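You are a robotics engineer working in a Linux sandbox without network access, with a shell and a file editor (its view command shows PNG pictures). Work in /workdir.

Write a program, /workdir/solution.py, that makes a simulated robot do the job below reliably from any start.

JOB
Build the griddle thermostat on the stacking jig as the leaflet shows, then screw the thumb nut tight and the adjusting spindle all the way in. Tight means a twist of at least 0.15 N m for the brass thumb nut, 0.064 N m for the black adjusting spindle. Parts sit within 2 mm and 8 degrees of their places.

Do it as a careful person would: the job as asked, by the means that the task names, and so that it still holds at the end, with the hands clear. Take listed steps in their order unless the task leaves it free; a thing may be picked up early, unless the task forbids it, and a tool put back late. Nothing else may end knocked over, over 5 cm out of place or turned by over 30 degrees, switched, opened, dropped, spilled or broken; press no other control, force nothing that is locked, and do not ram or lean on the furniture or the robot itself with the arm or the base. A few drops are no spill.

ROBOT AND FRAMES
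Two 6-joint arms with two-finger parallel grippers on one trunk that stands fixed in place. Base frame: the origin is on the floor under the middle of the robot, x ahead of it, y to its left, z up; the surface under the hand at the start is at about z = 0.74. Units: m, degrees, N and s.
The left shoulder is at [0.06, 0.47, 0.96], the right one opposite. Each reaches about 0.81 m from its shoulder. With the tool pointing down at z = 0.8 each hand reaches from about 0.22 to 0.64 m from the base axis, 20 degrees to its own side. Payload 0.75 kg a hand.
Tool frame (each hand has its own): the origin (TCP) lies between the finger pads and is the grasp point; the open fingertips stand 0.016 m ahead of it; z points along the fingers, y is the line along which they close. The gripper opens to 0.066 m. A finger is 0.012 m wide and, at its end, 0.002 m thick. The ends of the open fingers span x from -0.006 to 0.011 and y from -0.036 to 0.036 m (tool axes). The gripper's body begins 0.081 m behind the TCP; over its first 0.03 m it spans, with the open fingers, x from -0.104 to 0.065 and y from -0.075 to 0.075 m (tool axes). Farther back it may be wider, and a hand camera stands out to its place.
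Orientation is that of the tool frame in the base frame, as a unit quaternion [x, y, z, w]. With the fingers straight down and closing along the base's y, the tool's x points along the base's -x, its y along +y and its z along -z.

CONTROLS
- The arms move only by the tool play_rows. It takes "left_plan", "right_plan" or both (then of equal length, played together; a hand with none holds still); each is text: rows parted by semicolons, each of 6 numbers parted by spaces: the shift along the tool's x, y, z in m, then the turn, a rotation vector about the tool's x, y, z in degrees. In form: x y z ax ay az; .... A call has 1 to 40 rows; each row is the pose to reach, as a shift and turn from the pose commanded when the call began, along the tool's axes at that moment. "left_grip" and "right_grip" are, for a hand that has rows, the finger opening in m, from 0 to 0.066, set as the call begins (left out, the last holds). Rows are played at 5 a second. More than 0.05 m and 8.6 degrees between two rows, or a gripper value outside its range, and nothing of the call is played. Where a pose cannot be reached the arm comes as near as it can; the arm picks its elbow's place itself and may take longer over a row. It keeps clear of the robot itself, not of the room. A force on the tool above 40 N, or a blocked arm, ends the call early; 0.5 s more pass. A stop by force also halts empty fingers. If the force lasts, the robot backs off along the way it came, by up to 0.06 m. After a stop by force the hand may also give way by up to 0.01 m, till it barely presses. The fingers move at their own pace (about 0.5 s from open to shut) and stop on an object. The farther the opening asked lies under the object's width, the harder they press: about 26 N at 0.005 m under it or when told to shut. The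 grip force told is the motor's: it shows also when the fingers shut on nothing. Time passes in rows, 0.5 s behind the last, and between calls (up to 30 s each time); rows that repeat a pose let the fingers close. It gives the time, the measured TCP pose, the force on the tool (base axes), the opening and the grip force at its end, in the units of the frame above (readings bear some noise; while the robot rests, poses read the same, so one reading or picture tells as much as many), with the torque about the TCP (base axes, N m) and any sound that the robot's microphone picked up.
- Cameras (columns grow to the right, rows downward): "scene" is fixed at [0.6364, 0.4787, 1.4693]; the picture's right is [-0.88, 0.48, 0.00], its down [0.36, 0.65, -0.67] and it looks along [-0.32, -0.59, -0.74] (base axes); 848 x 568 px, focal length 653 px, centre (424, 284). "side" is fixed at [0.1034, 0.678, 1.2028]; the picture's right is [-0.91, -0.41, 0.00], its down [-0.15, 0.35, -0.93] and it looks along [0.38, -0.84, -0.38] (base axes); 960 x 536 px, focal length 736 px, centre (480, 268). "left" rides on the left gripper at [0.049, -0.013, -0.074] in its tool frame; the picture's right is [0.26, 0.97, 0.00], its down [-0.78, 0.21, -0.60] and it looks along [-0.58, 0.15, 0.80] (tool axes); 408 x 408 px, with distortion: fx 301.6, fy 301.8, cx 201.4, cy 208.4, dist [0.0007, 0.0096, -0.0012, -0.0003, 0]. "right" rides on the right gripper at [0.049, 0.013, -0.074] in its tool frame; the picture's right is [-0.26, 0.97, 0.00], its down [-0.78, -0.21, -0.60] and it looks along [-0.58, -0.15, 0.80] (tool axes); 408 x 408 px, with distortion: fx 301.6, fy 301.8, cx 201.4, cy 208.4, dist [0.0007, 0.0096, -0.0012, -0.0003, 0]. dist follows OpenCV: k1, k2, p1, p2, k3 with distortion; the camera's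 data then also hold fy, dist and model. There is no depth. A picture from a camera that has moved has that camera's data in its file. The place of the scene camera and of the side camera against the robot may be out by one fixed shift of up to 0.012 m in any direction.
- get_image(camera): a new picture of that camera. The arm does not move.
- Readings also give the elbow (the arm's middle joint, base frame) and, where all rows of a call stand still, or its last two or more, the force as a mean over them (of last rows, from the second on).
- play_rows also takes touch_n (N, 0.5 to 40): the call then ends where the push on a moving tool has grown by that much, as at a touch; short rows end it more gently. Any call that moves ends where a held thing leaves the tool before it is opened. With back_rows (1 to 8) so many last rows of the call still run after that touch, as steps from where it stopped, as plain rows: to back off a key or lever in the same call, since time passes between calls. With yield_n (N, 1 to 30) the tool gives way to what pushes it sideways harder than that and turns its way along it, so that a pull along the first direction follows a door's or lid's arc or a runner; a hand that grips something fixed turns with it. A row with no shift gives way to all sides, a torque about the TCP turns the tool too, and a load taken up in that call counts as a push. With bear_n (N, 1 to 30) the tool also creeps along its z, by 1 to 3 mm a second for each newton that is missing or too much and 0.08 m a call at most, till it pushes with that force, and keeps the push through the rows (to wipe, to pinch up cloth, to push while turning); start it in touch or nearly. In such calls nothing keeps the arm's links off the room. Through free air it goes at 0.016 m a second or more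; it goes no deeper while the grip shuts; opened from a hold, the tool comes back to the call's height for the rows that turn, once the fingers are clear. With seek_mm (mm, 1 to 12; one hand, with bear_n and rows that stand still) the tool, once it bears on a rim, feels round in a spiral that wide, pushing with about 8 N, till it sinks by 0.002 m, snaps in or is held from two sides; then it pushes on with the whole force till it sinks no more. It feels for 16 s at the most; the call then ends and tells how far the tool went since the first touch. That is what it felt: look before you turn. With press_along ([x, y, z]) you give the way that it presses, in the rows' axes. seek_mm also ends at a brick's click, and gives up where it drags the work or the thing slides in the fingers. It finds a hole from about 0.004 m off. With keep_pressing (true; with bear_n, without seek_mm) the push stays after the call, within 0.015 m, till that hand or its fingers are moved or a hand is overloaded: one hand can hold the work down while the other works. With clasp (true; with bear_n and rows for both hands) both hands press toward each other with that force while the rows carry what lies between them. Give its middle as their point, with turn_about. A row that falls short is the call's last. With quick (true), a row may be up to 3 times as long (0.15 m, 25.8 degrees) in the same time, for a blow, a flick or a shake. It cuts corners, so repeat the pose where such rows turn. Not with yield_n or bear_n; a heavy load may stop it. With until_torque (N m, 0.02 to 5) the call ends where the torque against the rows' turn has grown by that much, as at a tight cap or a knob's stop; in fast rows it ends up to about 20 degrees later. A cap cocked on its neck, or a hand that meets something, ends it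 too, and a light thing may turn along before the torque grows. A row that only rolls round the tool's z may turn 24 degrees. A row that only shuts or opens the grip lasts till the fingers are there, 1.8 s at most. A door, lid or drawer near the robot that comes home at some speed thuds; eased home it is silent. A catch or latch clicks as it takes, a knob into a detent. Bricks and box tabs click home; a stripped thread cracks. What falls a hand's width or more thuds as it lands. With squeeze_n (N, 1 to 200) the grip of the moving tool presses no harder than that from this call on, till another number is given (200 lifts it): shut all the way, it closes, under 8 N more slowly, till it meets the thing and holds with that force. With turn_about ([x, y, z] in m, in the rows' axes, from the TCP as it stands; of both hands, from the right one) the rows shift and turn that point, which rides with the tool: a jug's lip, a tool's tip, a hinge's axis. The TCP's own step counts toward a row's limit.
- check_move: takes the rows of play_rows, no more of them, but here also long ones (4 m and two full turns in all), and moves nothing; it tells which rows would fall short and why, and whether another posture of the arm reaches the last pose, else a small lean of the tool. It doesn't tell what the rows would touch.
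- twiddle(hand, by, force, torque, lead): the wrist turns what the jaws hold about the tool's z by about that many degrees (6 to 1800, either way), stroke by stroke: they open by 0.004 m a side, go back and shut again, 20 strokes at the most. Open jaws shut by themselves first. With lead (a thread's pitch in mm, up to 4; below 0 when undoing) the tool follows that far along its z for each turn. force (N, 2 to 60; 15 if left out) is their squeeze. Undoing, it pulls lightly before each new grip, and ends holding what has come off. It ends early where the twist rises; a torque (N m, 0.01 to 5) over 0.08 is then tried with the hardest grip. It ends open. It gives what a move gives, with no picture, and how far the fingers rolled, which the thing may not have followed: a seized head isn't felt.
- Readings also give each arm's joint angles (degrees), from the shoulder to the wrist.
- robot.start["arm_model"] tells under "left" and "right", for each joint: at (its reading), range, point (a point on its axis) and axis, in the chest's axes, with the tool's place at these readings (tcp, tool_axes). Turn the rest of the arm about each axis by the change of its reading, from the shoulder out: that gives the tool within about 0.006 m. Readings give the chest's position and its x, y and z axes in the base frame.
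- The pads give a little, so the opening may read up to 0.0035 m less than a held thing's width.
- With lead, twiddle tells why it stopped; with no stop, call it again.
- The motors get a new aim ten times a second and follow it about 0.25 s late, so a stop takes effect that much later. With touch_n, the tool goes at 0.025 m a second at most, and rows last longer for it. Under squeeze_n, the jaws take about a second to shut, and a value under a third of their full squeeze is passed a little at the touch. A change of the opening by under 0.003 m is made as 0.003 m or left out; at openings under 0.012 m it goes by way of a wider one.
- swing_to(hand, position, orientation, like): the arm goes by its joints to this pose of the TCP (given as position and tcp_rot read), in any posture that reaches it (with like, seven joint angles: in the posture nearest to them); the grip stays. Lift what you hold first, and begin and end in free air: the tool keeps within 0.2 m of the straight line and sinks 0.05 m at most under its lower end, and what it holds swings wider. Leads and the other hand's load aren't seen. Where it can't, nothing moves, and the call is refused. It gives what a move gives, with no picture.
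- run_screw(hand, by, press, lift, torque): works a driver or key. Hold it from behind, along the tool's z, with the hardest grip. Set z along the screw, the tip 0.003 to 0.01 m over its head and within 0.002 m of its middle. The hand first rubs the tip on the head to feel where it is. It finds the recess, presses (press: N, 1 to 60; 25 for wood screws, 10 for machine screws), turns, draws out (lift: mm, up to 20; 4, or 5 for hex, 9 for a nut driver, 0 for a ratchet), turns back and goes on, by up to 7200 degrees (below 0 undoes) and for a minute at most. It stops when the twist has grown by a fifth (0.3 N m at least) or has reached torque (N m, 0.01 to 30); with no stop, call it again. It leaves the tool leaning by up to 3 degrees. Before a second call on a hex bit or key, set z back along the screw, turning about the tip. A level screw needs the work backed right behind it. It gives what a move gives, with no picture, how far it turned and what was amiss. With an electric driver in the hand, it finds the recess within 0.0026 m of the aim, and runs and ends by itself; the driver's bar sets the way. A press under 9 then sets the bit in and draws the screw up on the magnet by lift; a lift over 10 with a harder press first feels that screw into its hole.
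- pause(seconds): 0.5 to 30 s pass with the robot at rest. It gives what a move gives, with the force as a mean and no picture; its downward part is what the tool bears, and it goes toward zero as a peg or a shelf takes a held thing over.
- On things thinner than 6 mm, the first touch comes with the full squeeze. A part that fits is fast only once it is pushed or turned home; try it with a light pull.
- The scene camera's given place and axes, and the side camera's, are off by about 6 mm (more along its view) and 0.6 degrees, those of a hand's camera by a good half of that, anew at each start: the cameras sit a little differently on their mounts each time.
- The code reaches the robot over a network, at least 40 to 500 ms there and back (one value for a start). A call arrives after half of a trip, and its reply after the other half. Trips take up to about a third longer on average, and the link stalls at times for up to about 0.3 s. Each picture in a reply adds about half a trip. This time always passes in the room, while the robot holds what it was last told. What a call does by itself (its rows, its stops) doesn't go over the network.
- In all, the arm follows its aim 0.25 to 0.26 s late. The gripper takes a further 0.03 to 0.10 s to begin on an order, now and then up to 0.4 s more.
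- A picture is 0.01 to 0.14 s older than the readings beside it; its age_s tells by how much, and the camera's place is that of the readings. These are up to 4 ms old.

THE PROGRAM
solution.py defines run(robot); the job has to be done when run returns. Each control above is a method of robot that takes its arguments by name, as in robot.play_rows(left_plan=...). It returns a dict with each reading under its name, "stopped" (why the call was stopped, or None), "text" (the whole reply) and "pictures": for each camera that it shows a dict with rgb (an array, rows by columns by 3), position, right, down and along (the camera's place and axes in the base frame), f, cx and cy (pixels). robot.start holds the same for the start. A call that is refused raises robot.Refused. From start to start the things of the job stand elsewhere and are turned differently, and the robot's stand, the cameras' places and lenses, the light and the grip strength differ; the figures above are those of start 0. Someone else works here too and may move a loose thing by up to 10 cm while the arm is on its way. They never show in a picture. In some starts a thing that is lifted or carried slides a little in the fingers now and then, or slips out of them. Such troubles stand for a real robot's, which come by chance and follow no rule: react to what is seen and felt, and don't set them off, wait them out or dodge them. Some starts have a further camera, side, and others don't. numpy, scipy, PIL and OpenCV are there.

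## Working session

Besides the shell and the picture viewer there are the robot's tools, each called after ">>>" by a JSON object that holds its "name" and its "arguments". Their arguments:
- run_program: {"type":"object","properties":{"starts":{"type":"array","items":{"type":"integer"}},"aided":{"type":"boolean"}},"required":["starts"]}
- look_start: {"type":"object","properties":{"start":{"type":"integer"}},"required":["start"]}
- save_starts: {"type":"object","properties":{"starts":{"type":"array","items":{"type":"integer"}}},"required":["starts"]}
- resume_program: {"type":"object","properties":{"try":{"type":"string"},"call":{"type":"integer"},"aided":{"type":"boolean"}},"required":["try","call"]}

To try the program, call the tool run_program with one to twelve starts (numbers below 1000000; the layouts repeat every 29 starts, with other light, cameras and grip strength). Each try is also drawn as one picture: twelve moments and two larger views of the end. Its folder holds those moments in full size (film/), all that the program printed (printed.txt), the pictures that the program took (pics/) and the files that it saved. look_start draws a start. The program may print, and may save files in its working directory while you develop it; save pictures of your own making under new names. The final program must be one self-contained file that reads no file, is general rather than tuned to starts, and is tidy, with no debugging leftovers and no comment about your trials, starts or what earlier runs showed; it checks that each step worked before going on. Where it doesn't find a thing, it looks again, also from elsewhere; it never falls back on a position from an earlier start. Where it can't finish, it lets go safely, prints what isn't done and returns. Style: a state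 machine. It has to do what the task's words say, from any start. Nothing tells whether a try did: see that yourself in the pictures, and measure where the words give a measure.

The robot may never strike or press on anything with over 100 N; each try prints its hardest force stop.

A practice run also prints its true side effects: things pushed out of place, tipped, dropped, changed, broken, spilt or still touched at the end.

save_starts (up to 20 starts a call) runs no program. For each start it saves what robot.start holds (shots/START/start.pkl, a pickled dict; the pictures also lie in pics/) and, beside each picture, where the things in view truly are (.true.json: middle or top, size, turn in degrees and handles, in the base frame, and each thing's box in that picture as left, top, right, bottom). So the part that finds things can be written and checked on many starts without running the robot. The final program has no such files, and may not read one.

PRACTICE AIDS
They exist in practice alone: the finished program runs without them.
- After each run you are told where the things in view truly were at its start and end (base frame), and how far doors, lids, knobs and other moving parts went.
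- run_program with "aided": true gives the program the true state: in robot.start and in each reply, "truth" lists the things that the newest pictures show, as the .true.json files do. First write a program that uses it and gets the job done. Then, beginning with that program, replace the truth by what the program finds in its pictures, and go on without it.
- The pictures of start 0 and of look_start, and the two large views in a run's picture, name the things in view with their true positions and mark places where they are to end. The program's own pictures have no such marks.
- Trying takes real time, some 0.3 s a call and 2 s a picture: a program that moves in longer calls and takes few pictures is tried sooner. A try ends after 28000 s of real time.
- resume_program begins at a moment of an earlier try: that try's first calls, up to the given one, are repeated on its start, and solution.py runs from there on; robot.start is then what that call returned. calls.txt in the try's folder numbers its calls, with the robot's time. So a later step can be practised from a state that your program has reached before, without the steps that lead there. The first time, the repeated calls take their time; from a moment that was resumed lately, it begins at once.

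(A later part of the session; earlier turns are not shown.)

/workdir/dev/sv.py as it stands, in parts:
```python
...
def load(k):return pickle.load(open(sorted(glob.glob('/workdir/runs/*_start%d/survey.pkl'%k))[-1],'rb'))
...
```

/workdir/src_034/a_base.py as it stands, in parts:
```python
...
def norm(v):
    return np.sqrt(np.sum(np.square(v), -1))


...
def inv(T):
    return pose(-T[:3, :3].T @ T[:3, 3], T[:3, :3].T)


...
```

>>> {"name": "run_program", "arguments": {"starts": [170,172,173,174,175,176,177,178,179,180]}}

```text
start 170: the program ran to its end; ended at 1947 s after 749 calls; force stops 0; side effects: none; picture: runs/034_start170/film.png
truly, at the start (base frame, m): stud bracket middle [0.333, -0.23, 0.762], turned -20.0 degrees; grey bimetal strip middle [0.43, 0.177, 0.762], turned -90.0 degrees; brown ceramic tube middle [0.55, -0.138, 0.753], turned -158.0 degrees; white ceramic ring middle [0.544, -0.352, 0.744], turned -4.0 degrees; brass contact spring middle [0.472, 0.184, 0.762], turned -90.0 degrees; white ceramic ring middle [0.356, -0.012, 0.744], turned 27.0 degrees; copper contact spring middle [0.449, 0.095, 0.746], turned -178.0 degrees; white ceramic ring middle [0.622, -0.152, 0.744], turned -141.0 degrees; steel top bridge middle [0.496, -0.238, 0.754], turned -87.0 degrees; brass thumb nut middle [0.402, -0.086, 0.746], turned 96.0 degrees; black adjusting spindle middle [0.42, -0.36, 0.749], turned -67.0 degrees
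truly, at the end (base frame, m): stud bracket middle [0.492, -0.025, 0.776], turned -91.0 degrees; grey bimetal strip middle [0.492, -0.029, 0.761], turned -92.0 degrees; brown ceramic tube middle [0.492, -0.009, 0.771], turned -122.0 degrees; white ceramic ring middle [0.492, -0.01, 0.78], turned -87.0 degrees; brass contact spring middle [0.492, -0.017, 0.771], turned -92.0 degrees; white ceramic ring middle [0.492, -0.009, 0.762], turned 36.0 degrees; copper contact spring middle [0.492, -0.022, 0.778], turned -92.0 degrees; white ceramic ring middle [0.492, -0.01, 0.771], turned -114.0 degrees; steel top bridge middle [0.491, -0.037, 0.789], turned -91.0 degrees; brass thumb nut middle [0.492, -0.009, 0.792], turned -99.0 degrees; black adjusting spindle middle [0.49, -0.052, 0.795], turned 179.0 degrees

start 172: the program ran to its end; ended at 2030 s after 747 calls; force stops 0; side effects: none; picture: runs/034_start172/film.png
truly, at the start (base frame, m): stud bracket middle [0.326, 0.147, 0.762], turned -16.0 degrees; grey bimetal strip middle [0.43, 0.177, 0.762], turned -90.0 degrees; brown ceramic tube middle [0.584, -0.038, 0.753], turned 149.0 degrees; white ceramic ring middle [0.316, 0.018, 0.744], turned -36.0 degrees; brass contact spring middle [0.472, 0.184, 0.762], turned -90.0 degrees; white ceramic ring middle [0.391, 0.034, 0.744], turned -2.0 degrees; copper contact spring middle [0.439, -0.074, 0.746], turned -57.0 degrees; white ceramic ring middle [0.525, -0.124, 0.744], turned -56.0 degrees; steel top bridge middle [0.458, -0.243, 0.763], turned -82.0 degrees; brass thumb nut middle [0.32, -0.046, 0.746], turned -123.0 degrees; black adjusting spindle middle [0.58, -0.315, 0.749], turned -24.0 degrees
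truly, at the end (base frame, m): stud bracket middle [0.492, -0.025, 0.776], turned -91.0 degrees; grey bimetal strip middle [0.492, -0.029, 0.761], turned -92.0 degrees; brown ceramic tube middle [0.492, -0.009, 0.771], turned -176.0 degrees; white ceramic ring middle [0.492, -0.01, 0.771], turned -71.0 degrees; brass contact spring middle [0.492, -0.017, 0.771], turned -93.0 degrees; white ceramic ring middle [0.493, -0.009, 0.762], turned 41.0 degrees; copper contact spring middle [0.492, -0.021, 0.778], turned -92.0 degrees; white ceramic ring middle [0.492, -0.009, 0.78], turned -112.0 degrees; steel top bridge middle [0.491, -0.037, 0.789], turned -91.0 degrees; brass thumb nut middle [0.492, -0.009, 0.792], turned 41.0 degrees; black adjusting spindle middle [0.49, -0.053, 0.795], turned 179.0 degrees

start 173: the program ran to its end; ended at 1883 s after 778 calls; force stops 0; side effects: none; picture: runs/034_start173/film.png
truly, at the start (base frame, m): stud bracket middle [0.361, -0.009, 0.762], turned 52.0 degrees; grey bimetal strip middle [0.433, 0.184, 0.762], turned -89.0 degrees; brown ceramic tube middle [0.368, 0.099, 0.753], turned 33.0 degrees; white ceramic ring middle [0.354, -0.285, 0.744], turned -152.0 degrees; brass contact spring middle [0.495, 0.184, 0.762], turned -86.0 degrees; white ceramic ring middle [0.524, -0.111, 0.744], turned 122.0 degrees; copper contact spring middle [0.466, 0.089, 0.746], turned 163.0 degrees; white ceramic ring middle [0.287, -0.3, 0.744], turned -13.0 degrees; steel top bridge middle [0.495, -0.238, 0.754], turned -103.0 degrees; brass thumb nut middle [0.257, -0.141, 0.746], turned -49.0 degrees; black adjusting spindle middle [0.473, -0.349, 0.749], turned 134.0 degrees
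truly, at the end (base frame, m): stud bracket middle [0.492, -0.025, 0.776], turned -91.0 degrees; grey bimetal strip middle [0.492, -0.029, 0.761], turned -91.0 degrees; brown ceramic tube middle [0.492, -0.008, 0.771], turned -81.0 degrees; white ceramic ring middle [0.492, -0.008, 0.762], turned 149.0 degrees; brass contact spring middle [0.492, -0.016, 0.771], turned -92.0 degrees; white ceramic ring middle [0.492, -0.009, 0.78], turned 95.0 degrees; copper contact spring middle [0.492, -0.021, 0.778], turned -92.0 degrees; white ceramic ring middle [0.493, -0.009, 0.771], turned -41.0 degrees; steel top bridge middle [0.491, -0.036, 0.789], turned -91.0 degrees; brass thumb nut middle [0.492, -0.009, 0.792], turned 72.0 degrees; black adjusting spindle middle [0.49, -0.052, 0.795], turned 69.0 degrees

start 174: the program ran to its end; ended at 1911 s after 804 calls; force stops 0; side effects: none; picture: runs/034_start174/film.png
truly, at the start (base frame, m): stud bracket middle [0.36, -0.109, 0.762], turned -14.0 degrees; grey bimetal strip middle [0.43, 0.177, 0.762], turned -90.0 degrees; brown ceramic tube middle [0.395, -0.013, 0.753], turned -175.0 degrees; white ceramic ring middle [0.549, -0.11, 0.744], turned 30.0 degrees; brass contact spring middle [0.472, 0.184, 0.762], turned -90.0 degrees; white ceramic ring middle [0.366, -0.159, 0.744], turned 169.0 degrees; copper contact spring middle [0.319, 0.043, 0.746], turned 100.0 degrees; white ceramic ring middle [0.384, -0.309, 0.744], turned -8.0 degrees; steel top bridge middle [0.456, -0.235, 0.763], turned -88.0 degrees; brass thumb nut middle [0.587, -0.242, 0.746], turned -34.0 degrees; black adjusting spindle middle [0.528, 0.043, 0.749], turned 97.0 degrees; leaflet middle [0.712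, 0.025, 0.873], turned -89.0 degrees
truly, at the end (base frame, m): stud bracket middle [0.492, -0.025, 0.776], turned -91.0 degrees; grey bimetal strip middle [0.491, -0.029, 0.761], turned -91.0 degrees; brown ceramic tube middle [0.492, -0.009, 0.771], turned 125.0 degrees; white ceramic ring middle [0.492, -0.01, 0.78], turned -52.0 degrees; brass contact spring middle [0.492, -0.017, 0.771], turned -91.0 degrees; white ceramic ring middle [0.492, -0.009, 0.762], turned 89.0 degrees; copper contact spring middle [0.492, -0.022, 0.778], turned -92.0 degrees; white ceramic ring middle [0.492, -0.01, 0.771], turned -163.0 degrees; steel top bridge middle [0.491, -0.037, 0.789], turned -91.0 degrees; brass thumb nut middle [0.492, -0.009, 0.792], turned 160.0 degrees; black adjusting spindle middle [0.49, -0.053, 0.795], turned 22.0 degrees

start 175: the program ran to its end; ended at 1729 s after 727 calls; force stops 0; side effects: none; picture: runs/034_start175/film.png
truly, at the start (base frame, m): stud bracket middle [0.507, -0.122, 0.762], turned -155.0 degrees; grey bimetal strip middle [0.43, 0.177, 0.762], turned -90.0 degrees; brown ceramic tube middle [0.427, 0.052, 0.753], turned 12.0 degrees; white ceramic ring middle [0.475, 0.071, 0.744], turned 49.0 degrees; brass contact spring middle [0.472, 0.184, 0.762], turned -90.0 degrees; white ceramic ring middle [0.364, -0.276, 0.744], turned 97.0 degrees; copper contact spring middle [0.31, 0.068, 0.746], turned 100.0 degrees; white ceramic ring middle [0.586, -0.061, 0.744], turned -68.0 degrees; steel top bridge middle [0.475, -0.23, 0.763], turned -69.0 degrees; brass thumb nut middle [0.217, -0.056, 0.746], turned -111.0 degrees; black adjusting spindle middle [0.349, -0.04, 0.749], turned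 -94.0 degrees
truly, at the end (base frame, m): stud bracket middle [0.492, -0.025, 0.776], turned -91.0 degrees; grey bimetal strip middle [0.492, -0.029, 0.761], turned -91.0 degrees; brown ceramic tube middle [0.492, -0.009, 0.771], turned 91.0 degrees; white ceramic ring middle [0.492, -0.009, 0.78], turned 96.0 degrees; brass contact spring middle [0.492, -0.017, 0.771], turned -91.0 degrees; white ceramic ring middle [0.492, -0.009, 0.762], turned 41.0 degrees; copper contact spring middle [0.492, -0.022, 0.778], turned -91.0 degrees; white ceramic ring middle [0.492, -0.01, 0.771], turned -55.0 degrees; steel top bridge middle [0.491, -0.037, 0.789], turned -91.0 degrees; brass thumb nut middle [0.492, -0.009, 0.792], turned -125.0 degrees; black adjusting spindle middle [0.491, -0.053, 0.795], turned 9.0 degrees

start 176: the program ran to its end; ended at 2059 s after 818 calls; force stops 0; side effects: none; picture: runs/034_start176/film.png
truly, at the start (base frame, m): stud bracket middle [0.294, -0.009, 0.762], turned -78.0 degrees; grey bimetal strip middle [0.48, 0.177, 0.762], turned -90.0 degrees; brown ceramic tube middle [0.337, -0.104, 0.753], turned -9.0 degrees; white ceramic ring middle [0.432, -0.106, 0.744], turned 156.0 degrees; brass contact spring middle [0.522, 0.184, 0.762], turned -90.0 degrees; white ceramic ring middle [0.574, -0.345, 0.744], turned -7.0 degrees; copper contact spring middle [0.407, 0.078, 0.746], turned 101.0 degrees; white ceramic ring middle [0.631, -0.171, 0.744], turned -107.0 degrees; steel top bridge middle [0.526, -0.233, 0.763], turned -86.0 degrees; brass thumb nut middle [0.475, -0.059, 0.746], turned -174.0 degrees; black adjusting spindle middle [0.394, -0.2, 0.749], turned -9.0 degrees; leaflet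 middle [0.736, 0.082, 0.873], turned -97.0 degrees
truly, at the end (base frame, m): stud bracket middle [0.542, -0.025, 0.776], turned -91.0 degrees; grey bimetal strip middle [0.542, -0.029, 0.761], turned -90.0 degrees; brown ceramic tube middle [0.542, -0.009, 0.771], turned -126.0 degrees; white ceramic ring middle [0.542, -0.009, 0.762], turned 155.0 degrees; brass contact spring middle [0.542, -0.017, 0.771], turned -90.0 degrees; white ceramic ring middle [0.542, -0.009, 0.771], turned -45.0 degrees; copper contact spring middle [0.542, -0.021, 0.778], turned -92.0 degrees; white ceramic ring middle [0.541, -0.009, 0.78], turned -120.0 degrees; steel top bridge middle [0.541, -0.036, 0.789], turned -91.0 degrees; brass thumb nut middle [0.542, -0.009, 0.792], turned 70.0 degrees; black adjusting spindle middle [0.541, -0.052, 0.795], turned 99.0 degrees

start 177: the program ran to its end; ended at 1976 s after 735 calls; force stops 0; side effects: none; picture: runs/034_start177/film.png
truly, at the start (base frame, m): stud bracket middle [0.327, -0.013, 0.762], turned -106.0 degrees; grey bimetal strip middle [0.43, 0.127, 0.762], turned -90.0 degrees; brown ceramic tube middle [0.369, -0.124, 0.753], turned 97.0 degrees; white ceramic ring middle [0.634, -0.032, 0.744], turned -67.0 degrees; brass contact spring middle [0.472, 0.134, 0.762], turned -90.0 degrees; white ceramic ring middle [0.538, -0.406, 0.744], turned -143.0 degrees; copper contact spring middle [0.442, -0.041, 0.746], turned -74.0 degrees; white ceramic ring middle [0.39, -0.454, 0.744], turned 171.0 degrees; steel top bridge middle [0.491, -0.284, 0.754], turned -90.0 degrees; brass thumb nut middle [0.427, -0.069, 0.746], turned 27.0 degrees; black adjusting spindle middle [0.579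, -0.021, 0.749], turned -63.0 degrees; leaflet middle [0.783, -0.067, 0.873], turned -86.0 degrees
truly, at the end (base frame, m): stud bracket middle [0.492, -0.075, 0.776], turned -91.0 degrees; grey bimetal strip middle [0.492, -0.079, 0.761], turned -92.0 degrees; brown ceramic tube middle [0.492, -0.059, 0.771], turned 60.0 degrees; white ceramic ring middle [0.491, -0.06, 0.78], turned -121.0 degrees; brass contact spring middle [0.492, -0.067, 0.771], turned -90.0 degrees; white ceramic ring middle [0.492, -0.06, 0.771], turned -42.0 degrees; copper contact spring middle [0.491, -0.071, 0.778], turned -90.0 degrees; white ceramic ring middle [0.492, -0.059, 0.762], turned 169.0 degrees; steel top bridge middle [0.491, -0.087, 0.789], turned -91.0 degrees; brass thumb nut middle [0.492, -0.059, 0.792], turned 136.0 degrees; black adjusting spindle middle [0.49, -0.103, 0.795], turned 64.0 degrees

start 178: the program ran to its end; ended at 1907 s after 791 calls; force stops 0; side effects: none; picture: runs/034_start178/film.png
truly, at the start (base frame, m): stud bracket middle [0.586, -0.26, 0.762], turned 76.0 degrees; grey bimetal strip middle [0.43, 0.177, 0.762], turned -90.0 degrees; brown ceramic tube middle [0.381, -0.347, 0.753], turned 25.0 degrees; white ceramic ring middle [0.305, 0.015, 0.744], turned 142.0 degrees; brass contact spring middle [0.472, 0.184, 0.762], turned -90.0 degrees; white ceramic ring middle [0.371, -0.246, 0.744], turned 19.0 degrees; copper contact spring middle [0.327, 0.108, 0.746], turned 133.0 degrees; white ceramic ring middle [0.416, 0.038, 0.744], turned -12.0 degrees; steel top bridge middle [0.462, -0.236, 0.763], turned -81.0 degrees; brass thumb nut middle [0.387, -0.131, 0.746], turned 86.0 degrees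; black adjusting spindle middle [0.587, -0.004, 0.749], turned -158.0 degrees; leaflet middle [0.753, -0.029, 0.873], turned -90.0 degrees
truly, at the end (base frame, m): stud bracket middle [0.492, -0.025, 0.776], turned -91.0 degrees; grey bimetal strip middle [0.492, -0.028, 0.761], turned -91.0 degrees; brown ceramic tube middle [0.492, -0.009, 0.771], turned -95.0 degrees; white ceramic ring middle [0.492, -0.009, 0.762], turned 57.0 degrees; brass contact spring middle [0.492, -0.017, 0.771], turned -92.0 degrees; white ceramic ring middle [0.493, -0.01, 0.771], turned -71.0 degrees; copper contact spring middle [0.492, -0.022, 0.778], turned -93.0 degrees; white ceramic ring middle [0.492, -0.01, 0.78], turned -31.0 degrees; steel top bridge middle [0.491, -0.037, 0.789], turned -91.0 degrees; brass thumb nut middle [0.492, -0.009, 0.792], turned -161.0 degrees; black adjusting spindle middle [0.49, -0.053, 0.795], turned 44.0 degrees

start 179: the program ran to its end; ended at 1956 s after 781 calls; force stops 0; side effects: none; picture: runs/034_start179/film.png
truly, at the start (base frame, m): stud bracket middle [0.592, -0.081, 0.762], turned 64.0 degrees; grey bimetal strip middle [0.43, 0.177, 0.762], turned -90.0 degrees; brown ceramic tube middle [0.551, -0.008, 0.753], turned 59.0 degrees; white ceramic ring middle [0.402, 0.024, 0.744], turned -170.0 degrees; brass contact spring middle [0.472, 0.184, 0.762], turned -90.0 degrees; white ceramic ring middle [0.268, -0.145, 0.744], turned 34.0 degrees; copper contact spring middle [0.563, 0.187, 0.746], turned -69.0 degrees; white ceramic ring middle [0.306, -0.074, 0.744], turned -63.0 degrees; steel top bridge middle [0.458, -0.242, 0.763], turned -89.0 degrees; brass thumb nut middle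 [0.286, -0.214, 0.746], turned -144.0 degrees; black adjusting spindle middle [0.419, -0.156, 0.749], turned -176.0 degrees
truly, at the end (base frame, m): stud bracket middle [0.492, -0.025, 0.776], turned -91.0 degrees; grey bimetal strip middle [0.492, -0.029, 0.761], turned -91.0 degrees; brown ceramic tube middle [0.492, -0.009, 0.771], turned 14.0 degrees; white ceramic ring middle [0.493, -0.01, 0.771], turned 159.0 degrees; brass contact spring middle [0.492, -0.017, 0.771], turned -92.0 degrees; white ceramic ring middle [0.492, -0.009, 0.78], turned -91.0 degrees; copper contact spring middle [0.492, -0.022, 0.778], turned -93.0 degrees; white ceramic ring middle [0.492, -0.009, 0.762], turned -120.0 degrees; steel top bridge middle [0.491, -0.037, 0.789], turned -92.0 degrees; brass thumb nut middle [0.492, -0.009, 0.792], turned 160.0 degrees; black adjusting spindle middle [0.491, -0.053, 0.795], turned -173.0 degrees
judge: the spindle does not show

start 180: the program ran to its end; ended at 1919 s after 766 calls; force stops 0; side effects: none; picture: runs/034_start180/film.png
truly, at the start (base frame, m): stud bracket middle [0.568, -0.101, 0.762], turned 95.0 degrees; grey bimetal strip middle [0.43, 0.127, 0.762], turned -90.0 degrees; brown ceramic tube middle [0.454, -0.381, 0.753], turned 21.0 degrees; white ceramic ring middle [0.364, -0.01, 0.744], turned -166.0 degrees; brass contact spring middle [0.468, 0.134, 0.762], turned -87.0 degrees; white ceramic ring middle [0.417, -0.062, 0.744], turned 135.0 degrees; copper contact spring middle [0.367, 0.059, 0.746], turned 66.0 degrees; white ceramic ring middle [0.327, -0.101, 0.744], turned 176.0 degrees; steel top bridge middle [0.473, -0.267, 0.763], turned -80.0 degrees;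 brass thumb nut middle [0.392, -0.19, 0.746], turned 60.0 degrees; black adjusting spindle middle [0.427, -0.169, 0.752], turned -22.0 degrees
truly, at the end (base frame, m): stud bracket middle [0.492, -0.075, 0.776], turned -91.0 degrees; grey bimetal strip middle [0.492, -0.079, 0.761], turned -91.0 degrees; brown ceramic tube middle [0.492, -0.06, 0.771], turned 161.0 degrees; white ceramic ring middle [0.492, -0.06, 0.78], turned -147.0 degrees; brass contact spring middle [0.492, -0.068, 0.771], turned -91.0 degrees; white ceramic ring middle [0.492, -0.06, 0.771], turned 89.0 degrees; copper contact spring middle [0.492, -0.072, 0.778], turned -91.0 degrees; white ceramic ring middle [0.492, -0.06, 0.762], turned 161.0 degrees; steel top bridge middle [0.491, -0.087, 0.789], turned -91.0 degrees; brass thumb nut middle [0.492, -0.059, 0.792], turned 167.0 degrees; black adjusting spindle middle [0.491, -0.103, 0.795], turned 15.0 degrees
```

```bash
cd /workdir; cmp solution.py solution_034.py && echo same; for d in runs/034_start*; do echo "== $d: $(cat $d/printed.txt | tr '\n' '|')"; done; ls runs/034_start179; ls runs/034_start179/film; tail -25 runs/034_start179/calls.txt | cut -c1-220
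```

```text
same
== runs/034_start170: 
== runs/034_start172: 
== runs/034_start173: 
== runs/034_start174: 
== runs/034_start175: 
== runs/034_start176: 
== runs/034_start177: 
== runs/034_start178: 
== runs/034_start179: judge: the spindle does not show|
== runs/034_start180: 
calls.txt
film
film.png
pics
printed.txt
solution.py
00_0s.png
01_51s.png
02_109s.png
03_175s.png
04_299s.png
05_459s.png
06_708s.png
07_921s.png
08_1138s.png
09_1339s.png
10_1663s.png
11_1956s.png
757 1887.2 s play_rows
758 1894.2 s play_rows
759 1894.5 s get_image
760 1899.1 s play_rows
761 1902.9 s play_rows
762 1903.2 s get_image
763 1907.9 s play_rows
764 1911.8 s play_rows
765 1912.1 s get_image
766 1916.9 s play_rows
767 1920.7 s play_rows
768 1920.9 s get_image
769 1925.7 s play_rows
770 1929.5 s play_rows
771 1929.8 s get_image
772 1934.4 s play_rows
773 1938.2 s play_rows
774 1938.4 s get_image
775 1940.8 s play_rows
776 1941.1 s get_image
777 1946.3 s play_rows
778 1947.3 s swing_to
779 1947.5 s get_image
780 1954.4 s play_rows
781 1955.4 s swing_to
```

View /workdir/runs/034_start179/film.png

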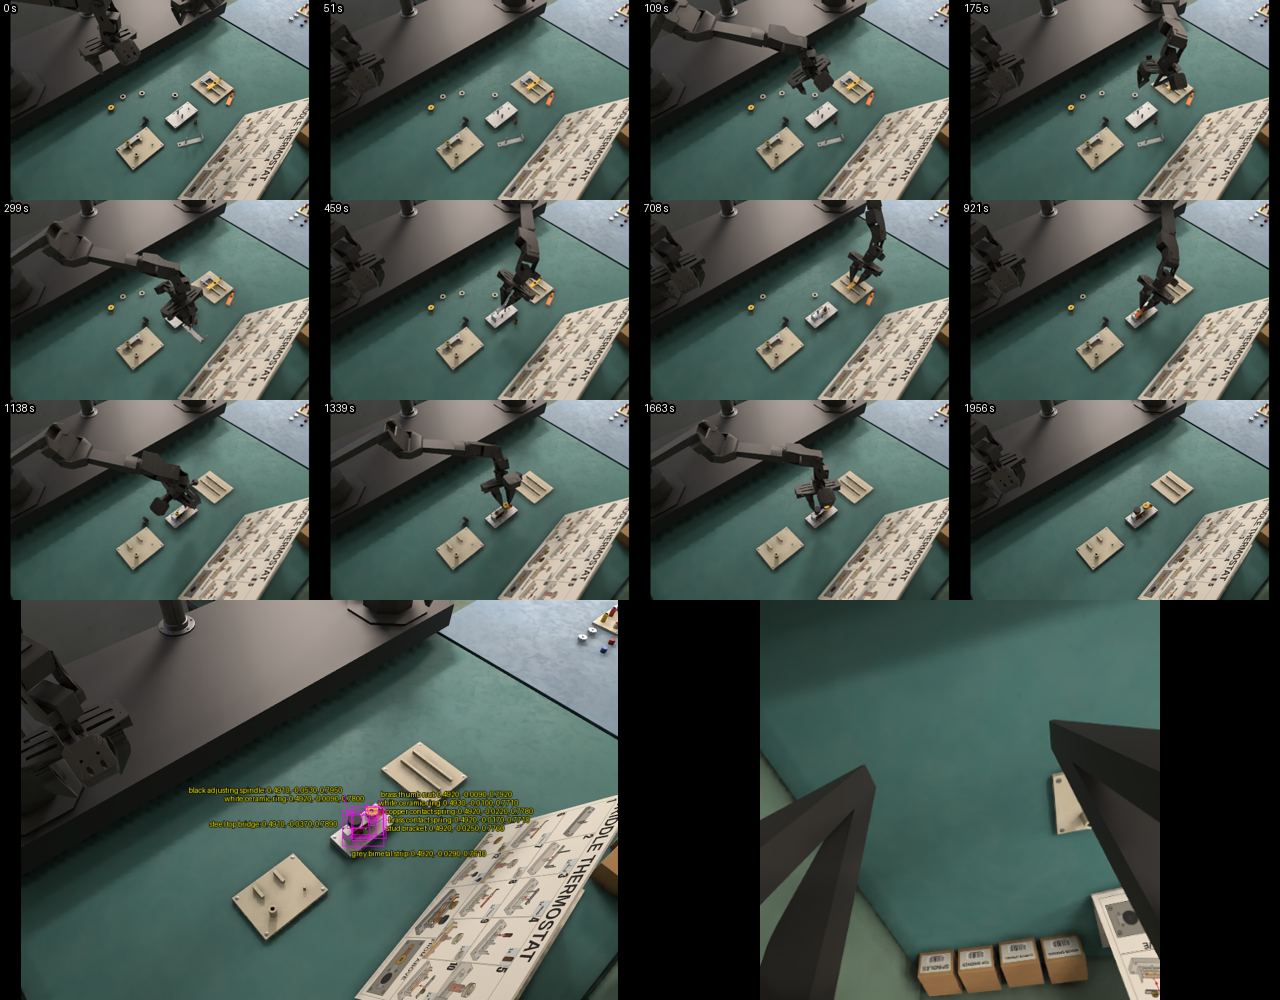

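```bash
cd /workdir && ls runs/034_start179/pics | wc -l && ls runs/034_start179/pics | head -8 && ls runs/034_start179/pics | tail -6 && cat dev/strokes.py && cat dev/story.sh && head -c 900 runs/034_start179/pics/$(ls runs/034_start179/pics | grep json | tail -1); echo; ls runs/033_start169 | head -30
```

```text
454
000_left.json
000_left.png
000_right.json
000_right.png
000_scene.json
000_scene.png
000_side.json
000_side.png
838_right.json
838_right.png
840_right.json
840_right.png
844_right.json
844_right.png
import sys,re,glob
for d in sys.argv[1:]:
    rows={'nut':[],'spindle':[]};k='nut'
    for l in open(d+'/log.txt'):
        if l.startswith('== screw'):k=l.split()[-1]
        m=re.search(r'STROKE n\d+ turns (\S+) h (\S+) gently (\d).*Mz (\S+) grip (\S+)',l)
        if m:
            y=re.search(r"'yaw': (\S+),",l);rows[k].append([float(x) for x in m.groups()]+[float(y.group(1)) if y else 0])
    for k,r in rows.items():
        out=[]
        for a,b in zip(r,r[1:]):out.append('%d/%d%s:%d'%((a[5]-b[5]+20)%360-20,(b[0]-a[0])*360,'g'*int(b[2]),b[3]*100))
        print(d[-8:],k,len(r),'grip %.0f'%r[-1][4] if r else '',' '.join(out[-15:]))
#!/bin/bash
# story.sh RUN_start kind [nth] : compact story of one step
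grep -vE "^    (look|glide)|STROKE|presence|finds" /workdir/runs/$1/log.txt | awk -v k="$2" '/^==/{f=($6==k)} f' | sed -e 's/ cpu[0-9]*//' -e "s/\[{.*//" | cut -c1-${3:-135} | awk '/^    dip/{printf "%s%s%s%s%s; ", $2,$4,$5" ",$6" ",$7; d=1; next} /^== (choose|locate|plan|route|accept|check)/{next} {if(d)print ""; d=0; print}'
{"position": [0.381, -0.0797, 0.9129], "right": [-0.4069, 0.9069, -0.1088], "down": [0.5185, 0.3274, 0.7898], "along": [0.7519, 0.265, -0.6035], "f": 301.6, "cx": 201.4, "cy": 208.4, "fy": 301.8, "dist": [0.0007, 0.0096, -0.0012, -0.0003, 0], "model": "radial", "age_s": 0.024}
calls.txt
ck105_thread.pkl
ck125_check.pkl
ck129_choose.pkl
ck137_pick.pkl
ck148_thread.pkl
ck167_check.pkl
ck171_choose.pkl
ck179_pick.pkl
ck192_thread.pkl
ck220_check.pkl
ck224_choose.pkl
ck230_pick.pkl
ck243_thread.pkl
ck262_check.pkl
ck266_choose.pkl
ck272_pick.pkl
ck284_thread.pkl
ck312_check.pkl
ck316_choose.pkl
ck324_pick.pkl
ck335_thread.pkl
ck355_check.pkl
ck359_choose.pkl
ck365_pick.pkl
ck379_thread.pkl
ck406_check.pkl
ck410_choose.pkl
ck418_pick.pkl
ck430_thread.pkl
```

```bash
cd /workdir && export OPENBLAS_NUM_THREADS=1 && python3 dev/strokes.py runs/033_start* 2>&1 | cut -c1-260 | head -70
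```

```text
start163 nut 25 grip 26 0/122:15 0/122:10 0/122:12 0/122:13 0/125:12 0/122:11 0/122:14 0/39:19 0/111g:6 0/43g:0 0/39g:8 0/39g:12 0/43g:12 0/39g:8 0/39g:15
start163 spindle 24 grip 10 0/143:8 0/140:9 0/140:10 0/140:4 0/140:6 0/143:19 0/10g:-1 0/39:2 0/18g:9 0/43:4 0/10g:-1 0/39:4 0/10g:2 0/43g:2 0/39g:2
start164 nut 23 grip 24 0/129:13 0/126:11 0/129:14 0/129:18 0/129:19 0/129:13 0/129:17 0/126:19 0/129:19 0/43:17 0/39g:30 0/39g:23 0/43g:20 0/39g:21 0/43g:22
start164 spindle 23 grip 10 0/140:8 0/143:4 0/140:3 0/140:10 0/140:5 0/140:9 0/143:17 0/10g:-1 0/39:12 0/10g:17 0/43:-7 0/10g:4 0/43g:-1 0/39g:3 0/39g:7
start165 nut 26 grip 27 0/140:8 0/140:8 0/140:6 0/43:7 0/39:7 0/43:12 0/39:10 0/39:15 0/43:18 0/39:15 0/43:13 0/39g:19 0/43g:20 0/39g:24 0/39g:23
start165 spindle 20 grip 11 0/143:7 0/143:3 0/144:1 0/143:6 0/143:5 0/144:2 0/143:6 0/144:7 0/143:4 0/144g:0 0/43g:14 0/39g:16 0/43g:15 0/43g:17 0/39g:18
start166 nut 26 grip 22 0/126:2 0/125:18 0/126:13 0/125:15 0/125:16 0/126:18 0/43:15 0/39:23 0/43:19 0/43:25 0/39g:21 0/43g:18 0/43g:22 0/39g:25 0/43g:21
start166 spindle 21 grip 12 0/140:7 0/140:8 0/140:5 0/143:9 0/140:8 0/140:3 0/140:10 0/140:3 0/143:7 0/32g:-1 0/43g:19 0/39g:18 0/43g:21 0/39g:19 0/39g:22
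start167 nut 25 grip 25 0/129:16 0/129:17 0/129:12 0/129:16 0/129:17 0/126:16 0/43:12 0/39:17 0/43:22 0/39:22 0/39g:20 0/43g:16 0/39g:12 0/43g:16 0/39g:18
start167 spindle 21 grip 10 0/140:13 0/140:7 0/140:7 0/143:13 0/140:9 0/140:6 0/140:9 0/140:5 0/143:12 0/46g:-5 0/39:-6 0/10g:0 0/43g:-3 0/39g:-5 0/43g:2
start168 nut 47 grip 22 0/53:13 0/57:7 0/57:5 0/57:12 0/57:12 0/57:16 0/54:18 0/43g:19 0/39g:16 0/39g:21 0/39g:27 0/39g:20 0/39g:17 0/39g:18 0/39g:14
start168 spindle 33 grip 11 0/90:13 0/90:14 0/90:12 0/90:12 0/90:14 0/43:4 0/39:14 0/43:14 0/43:19 0/39:15 0/43g:15 0/43g:14 0/39g:14 0/43g:25 0/43g:13
start169 nut 30 grip 22 0/90:21 0/93:13 0/93:17 0/93:22 0/93:17 0/93:17 0/90:20 0/93:22 0/71g:13 0/39:30 0/39:26 0/39:29 0/43g:29 0/39g:28 0/39g:23
start169 spindle 26 grip 12 0/118:21 0/118:20 0/122:16 0/118:14 0/118:16 0/43:12 0/43g:12 0/39g:8 0/43:11 0/43:12 0/39:19 0/43:25 0/43:19 0/39:33 0/43g:32
start171 nut 18 grip 24 0/140:4 0/140:5 0/140:1 0/140:5 0/140:5 0/143:9 0/140:10 0/140:7 0/140:3 0/140:5 0/140:2 0/143:9 0/39g:14 0/39g:13 0/43g:21
start171 spindle 24 grip 10 0/143:4 0/144:3 0/143:7 0/144:5 0/143:2 0/144:14 0/7g:-1 0/39:9 0/14g:-4 0/39:7 0/14g:-4 0/39:7 0/14g:0 0/39g:6 0/43g:7
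start184 nut 24 grip 26 0/143:9 0/144:6 0/143:6 0/144:7 0/143:8 0/144:12 0/43:19 0/39:28 0/43:10 0/43g:15 0/39g:13 0/43g:18 0/43g:16 0/39g:17 0/43g:21
start184 spindle 21 grip 11 0/143:1 0/144:6 0/143:8 0/143:7 0/144:9 0/143:6 0/144:5 0/143:4 0/144:9 0/17g:-7 0/43g:13 0/39g:11 0/43g:8 0/43g:16 0/39g:5
start239 nut 27 grip 28 0/140:2 0/144:3 0/140:3 0/39:6 0/43:8 0/39:16 0/39:22 0/43:22 0/39:19 0/43:22 0/39g:22 0/43g:25 0/39g:24 0/39g:27 0/43g:30
start239 spindle 19 grip 11 0/140:4 0/140:2 0/140:-1 0/140:3 0/140:4 0/143:7 0/140:7 0/140:7 0/140:2 0/140:7 0/43g:1 0/39:10 0/43g:18 0/39g:11 0/39g:16
```

```bash
cd /workdir && cat > dev/trace.py <<'EOF'
"""Where the hand was at each picture of a try: visits low over the jig (J) and low elsewhere."""
import sys,glob,json,numpy as np
JIG={176:(0.542,-0.009),177:(0.492,-0.059),180:(0.492,-0.06)}
for d in sys.argv[1:]:
    n=int(d.split('start')[-1]);jig=np.array(JIG.get(n,(0.492,-0.009)))
    seq=[]
    for f in sorted(glob.glob(d+'/pics/*.json')):
        name=f.split('/')[-1][:-5];k,cam=name.split('_')
        if cam not in('left','right') or int(k)==0:continue
        j=json.load(open(f));s=1 if cam=='left' else -1
        C=np.array([j['right'],j['down'],j['along']]).T
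        M=np.array([[0.26*s,0.97,0],[-0.78,0.21*s,-0.6],[-0.58,0.15*s,0.8]]).T
        R=C@np.linalg.inv(M);p=np.array(j['position'])-R@[0.049,-0.013*s,-0.074]
        near=np.linalg.norm(p[:2]-jig+[0,0.02])<0.055
        tag='J' if near and p[2]<0.87 else ('T' if p[2]<0.80 else '-')
        if seq and seq[-1][0]==tag and seq[-1][1]==cam[0] and (tag!='T' or np.linalg.norm(seq[-1][4][:2]-p[:2])<0.03):seq[-1][3]+=1;seq[-1][4]=p
        else:seq.append([tag,cam[0],int(k),1,p])
    print(n,' '.join('%s%s@%dx%d'%(t,c,k,m)+('(%.2f,%.2f)'%tuple(p[:2]) if t=='T' else '') for t,c,k,m,p in seq if t!='-'));print()
EOF
python3 dev/trace.py runs/034_start*
```

```text
170 Tr@127x1(0.32,-0.23) Jr@139x7 Tl@174x1(0.44,0.20) Jl@185x7 Tr@227x2(0.55,-0.14) Jr@239x7 Tl@273x3(0.36,0.00) Jl@286x6 Tl@321x1(0.48,0.19) Jl@332x6 Tr@361x3(0.62,-0.16) Jr@373x7 Tl@408x2(0.49,0.11) Jl@422x8 Tr@467x3(0.55,-0.35) Jr@482x7 Tr@513x2(0.49,-0.26) Jr@523x7 Tr@555x3(0.40,-0.09) Jr@569x37 Tr@696x2(0.41,-0.37) Jr@707x7 Jr@739x23

172 Tl@137x1(0.31,0.15) Jl@148x6 Tl@182x2(0.43,0.19) Jl@194x6 Jl@222x1 Tr@230x1(0.58,-0.04) Jr@242x7 Tl@277x3(0.40,0.05) Jl@291x6 Tl@324x2(0.47,0.19) Jl@334x9 Tr@377x3(0.32,0.01) Jr@390x8 Tl@425x3(0.44,-0.07) Jl@440x7 Tr@472x3(0.53,-0.13) Jr@486x7 Tr@516x2(0.46,-0.24) Jr@526x7 Tr@554x3(0.32,-0.05) Jr@569x37 Tr@695x2(0.57,-0.34) Jr@706x6 Jr@725x25

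173 Tr@138x1(0.36,-0.03) Jr@152x7 Tl@187x2(0.43,0.20) Jl@198x8 Tl@241x2(0.36,0.08) Jl@253x6 Tr@284x3(0.36,-0.29) Jr@298x7 Tl@331x2(0.49,0.19) Jl@341x10 Tr@399x3(0.29,-0.31) Jr@411x7 Tl@444x3(0.50,0.08) Jl@457x8 Tr@495x2(0.53,-0.12) Jr@505x7 Tr@537x2(0.48,-0.26) Jr@549x7 Tr@579x2(0.27,-0.15) Jr@591x37 Tr@718x2(0.49,-0.34) Jr@729x6 Jr@752x25

174 Tr@126x1(0.34,-0.12) Jr@138x7 Tl@167x3(0.42,0.19) Jl@180x7 Tr@219x2(0.40,-0.03) Jr@232x7 Tr@269x2(0.38,-0.17) Jr@279x8 Tl@318x2(0.46,0.19) Jl@329x7 Tr@371x2(0.39,-0.31) Jr@382x7 Tl@413x3(0.34,0.01) Jl@425x7 Tr@458x3(0.55,-0.12) Jr@471x8 Tr@512x1(0.45,-0.23) Jr@522x7 Tr@553x3(0.59,-0.25) Jr@568x38 Tl@695x3(0.53,0.04) Tr@726x2(0.44,-0.03) Tl@754x2(0.42,-0.03) Jl@766x7 Jr@793x22

175 Tr@125x1(0.52,-0.11) Jr@136x6 Tl@170x1(0.43,0.20) Jl@181x6 Tl@215x2(0.43,0.05) Jl@226x6 Tr@262x3(0.37,-0.28) Jr@275x7 Tl@309x1(0.47,0.19) Jl@320x8 Jl@355x1 Tr@362x3(0.58,-0.07) Jr@376x7 Tl@407x3(0.30,0.05) Jl@421x7 Tl@451x2(0.48,0.07) Jl@463x7 Tr@492x2(0.47,-0.23) Jr@502x7 Tl@536x2(0.22,-0.06) Jl@546x37 Tl@675x1(0.32,-0.05) Jl@689x5 Jr@711x23

176 Tr@126x1(0.30,-0.01) Jr@139x7 Tl@176x2(0.48,0.18) Tl@204x2(0.48,0.22) Jl@215x6 Tr@252x1(0.35,-0.10) Jr@263x7 Tl@297x3(0.43,-0.10) Jl@312x6 Tl@348x1(0.51,0.23) Tl@372x1(0.53,0.03) Jl@376x2 Tr@406x3(0.61,-0.44) Jr@421x7 Tl@450x3(0.41,0.09) Tr@481x3(0.46,0.03) Jr@494x9 Tr@532x2(0.63,-0.19) Jr@545x7 Tr@575x1(0.54,-0.24) Jr@585x7 Tr@614x2(0.48,-0.07) Jr@625x39 Tr@756x1(0.41,-0.23) Jr@766x6 Jr@790x28

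177 Tr@122x1(0.33,0.00) Jr@133x9 Tl@178x2(0.43,0.14) Jl@189x6 Tr@229x1(0.37,-0.13) Jr@240x7 Tr@275x3(0.39,-0.46) Jr@288x7 Tl@325x1(0.46,0.17) Jl@336x6 Tr@369x3(0.53,-0.41) Jr@383x8 Tr@412x3(0.43,-0.01) Jr@424x8 Tr@458x3(0.63,-0.04) Jr@471x8 Tr@504x2(0.48,-0.30) Jr@515x8 Tr@547x2(0.43,-0.07) Jr@557x34 Jr@674x1 Tr@681x2(0.56,-0.03) Jr@694x31

178 Tr@127x2(0.58,-0.26) Jr@141x6 Tl@177x2(0.44,0.20) Jl@188x6 Tr@226x2(0.39,-0.35) Jr@240x8 Tr@283x3(0.31,0.02) Jr@296x7 Tl@333x1(0.48,0.19) Jl@343x8 Tr@382x3(0.38,-0.24) Jr@395x8 Tl@426x3(0.33,0.10) Jl@440x11 Tr@503x2(0.41,0.04) Jr@514x7 Tr@543x2(0.46,-0.23) Jr@553x8 Tr@592x3(0.39,-0.13) Jr@606x36 Jr@722x1 Tl@731x2(0.58,0.02) Jl@741x8 Jr@773x24

179 Tr@124x1(0.58,-0.10) Jr@149x1 Tr@157x2(0.57,-0.09) Jr@170x6 Tl@201x2(0.43,0.19) Jl@212x8 Jl@246x1 Tl@252x2(0.55,0.00) Jl@264x9 Tr@315x3(0.31,-0.07) Jr@328x7 Tl@363x2(0.47,0.19) Jl@374x6 Tr@410x2(0.40,0.02) Jr@420x8 Tl@453x3(0.56,0.19) Jl@467x8 Tr@506x3(0.27,-0.14) Jr@520x6 Tr@552x2(0.46,-0.24) Jr@562x7 Tr@591x3(0.29,-0.22) Jr@604x34 Tr@721x2(0.42,-0.14) Jr@731x5 Jr@755x28

180 Jr@114x1 Tr@121x2(0.56,-0.12) Tr@152x1(0.59,-0.13) Jr@166x8 Tl@202x1(0.43,0.15) Jl@213x6 Tr@252x2(0.45,-0.38) Jr@263x7 Tr@295x3(0.33,-0.11) Jr@308x7 Tl@343x1(0.45,0.18) Tl@363x2(0.48,-0.03) Jl@370x4 Tr@395x3(0.42,-0.07) Jr@407x8 Tr@441x3(0.36,0.02) Jr@456x7 Tr@486x3(0.36,-0.01) Jr@501x7 Tr@533x1(0.47,-0.29) Jr@544x7 Tr@575x3(0.40,-0.19) Jr@588x35 Tr@709x3(0.41,-0.18) Jr@721x7 Jr@753x23
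```

```bash
cd /workdir && cat > dev/sheet.py <<'EOF'
import sys,glob,cv2,numpy as np
out=sys.argv[1];rows=[]
for spec in sys.argv[2:]:
    n,a,b=map(int,spec.split(':'))
    fs=[f for f in sorted(glob.glob('/workdir/runs/034_start%d/pics/*.png'%n)) if a<=int(f.split('/')[-1][:3])<=b]
    ims=[]
    for f in fs:
        im=cv2.resize(cv2.imread(f),(240,240),interpolation=cv2.INTER_AREA)
        cv2.putText(im,'%d %s'%(n,f.split('/')[-1][:5]),(3,14),0,0.5,(0,255,255),1);ims.append(im)
    while len(ims)%7:ims.append(np.zeros((240,240,3),np.uint8))
    rows+=[np.hstack(ims[i:i+7]) for i in range(0,len(ims),7)]
cv2.imwrite(out,np.vstack(rows))
EOF
python3 dev/sheet.py v/f1.png 176:168:218 179:117:172 && python3 dev/sheet.py v/f2.png 180:114:168 174:690:768
```

```text
(no output)
```

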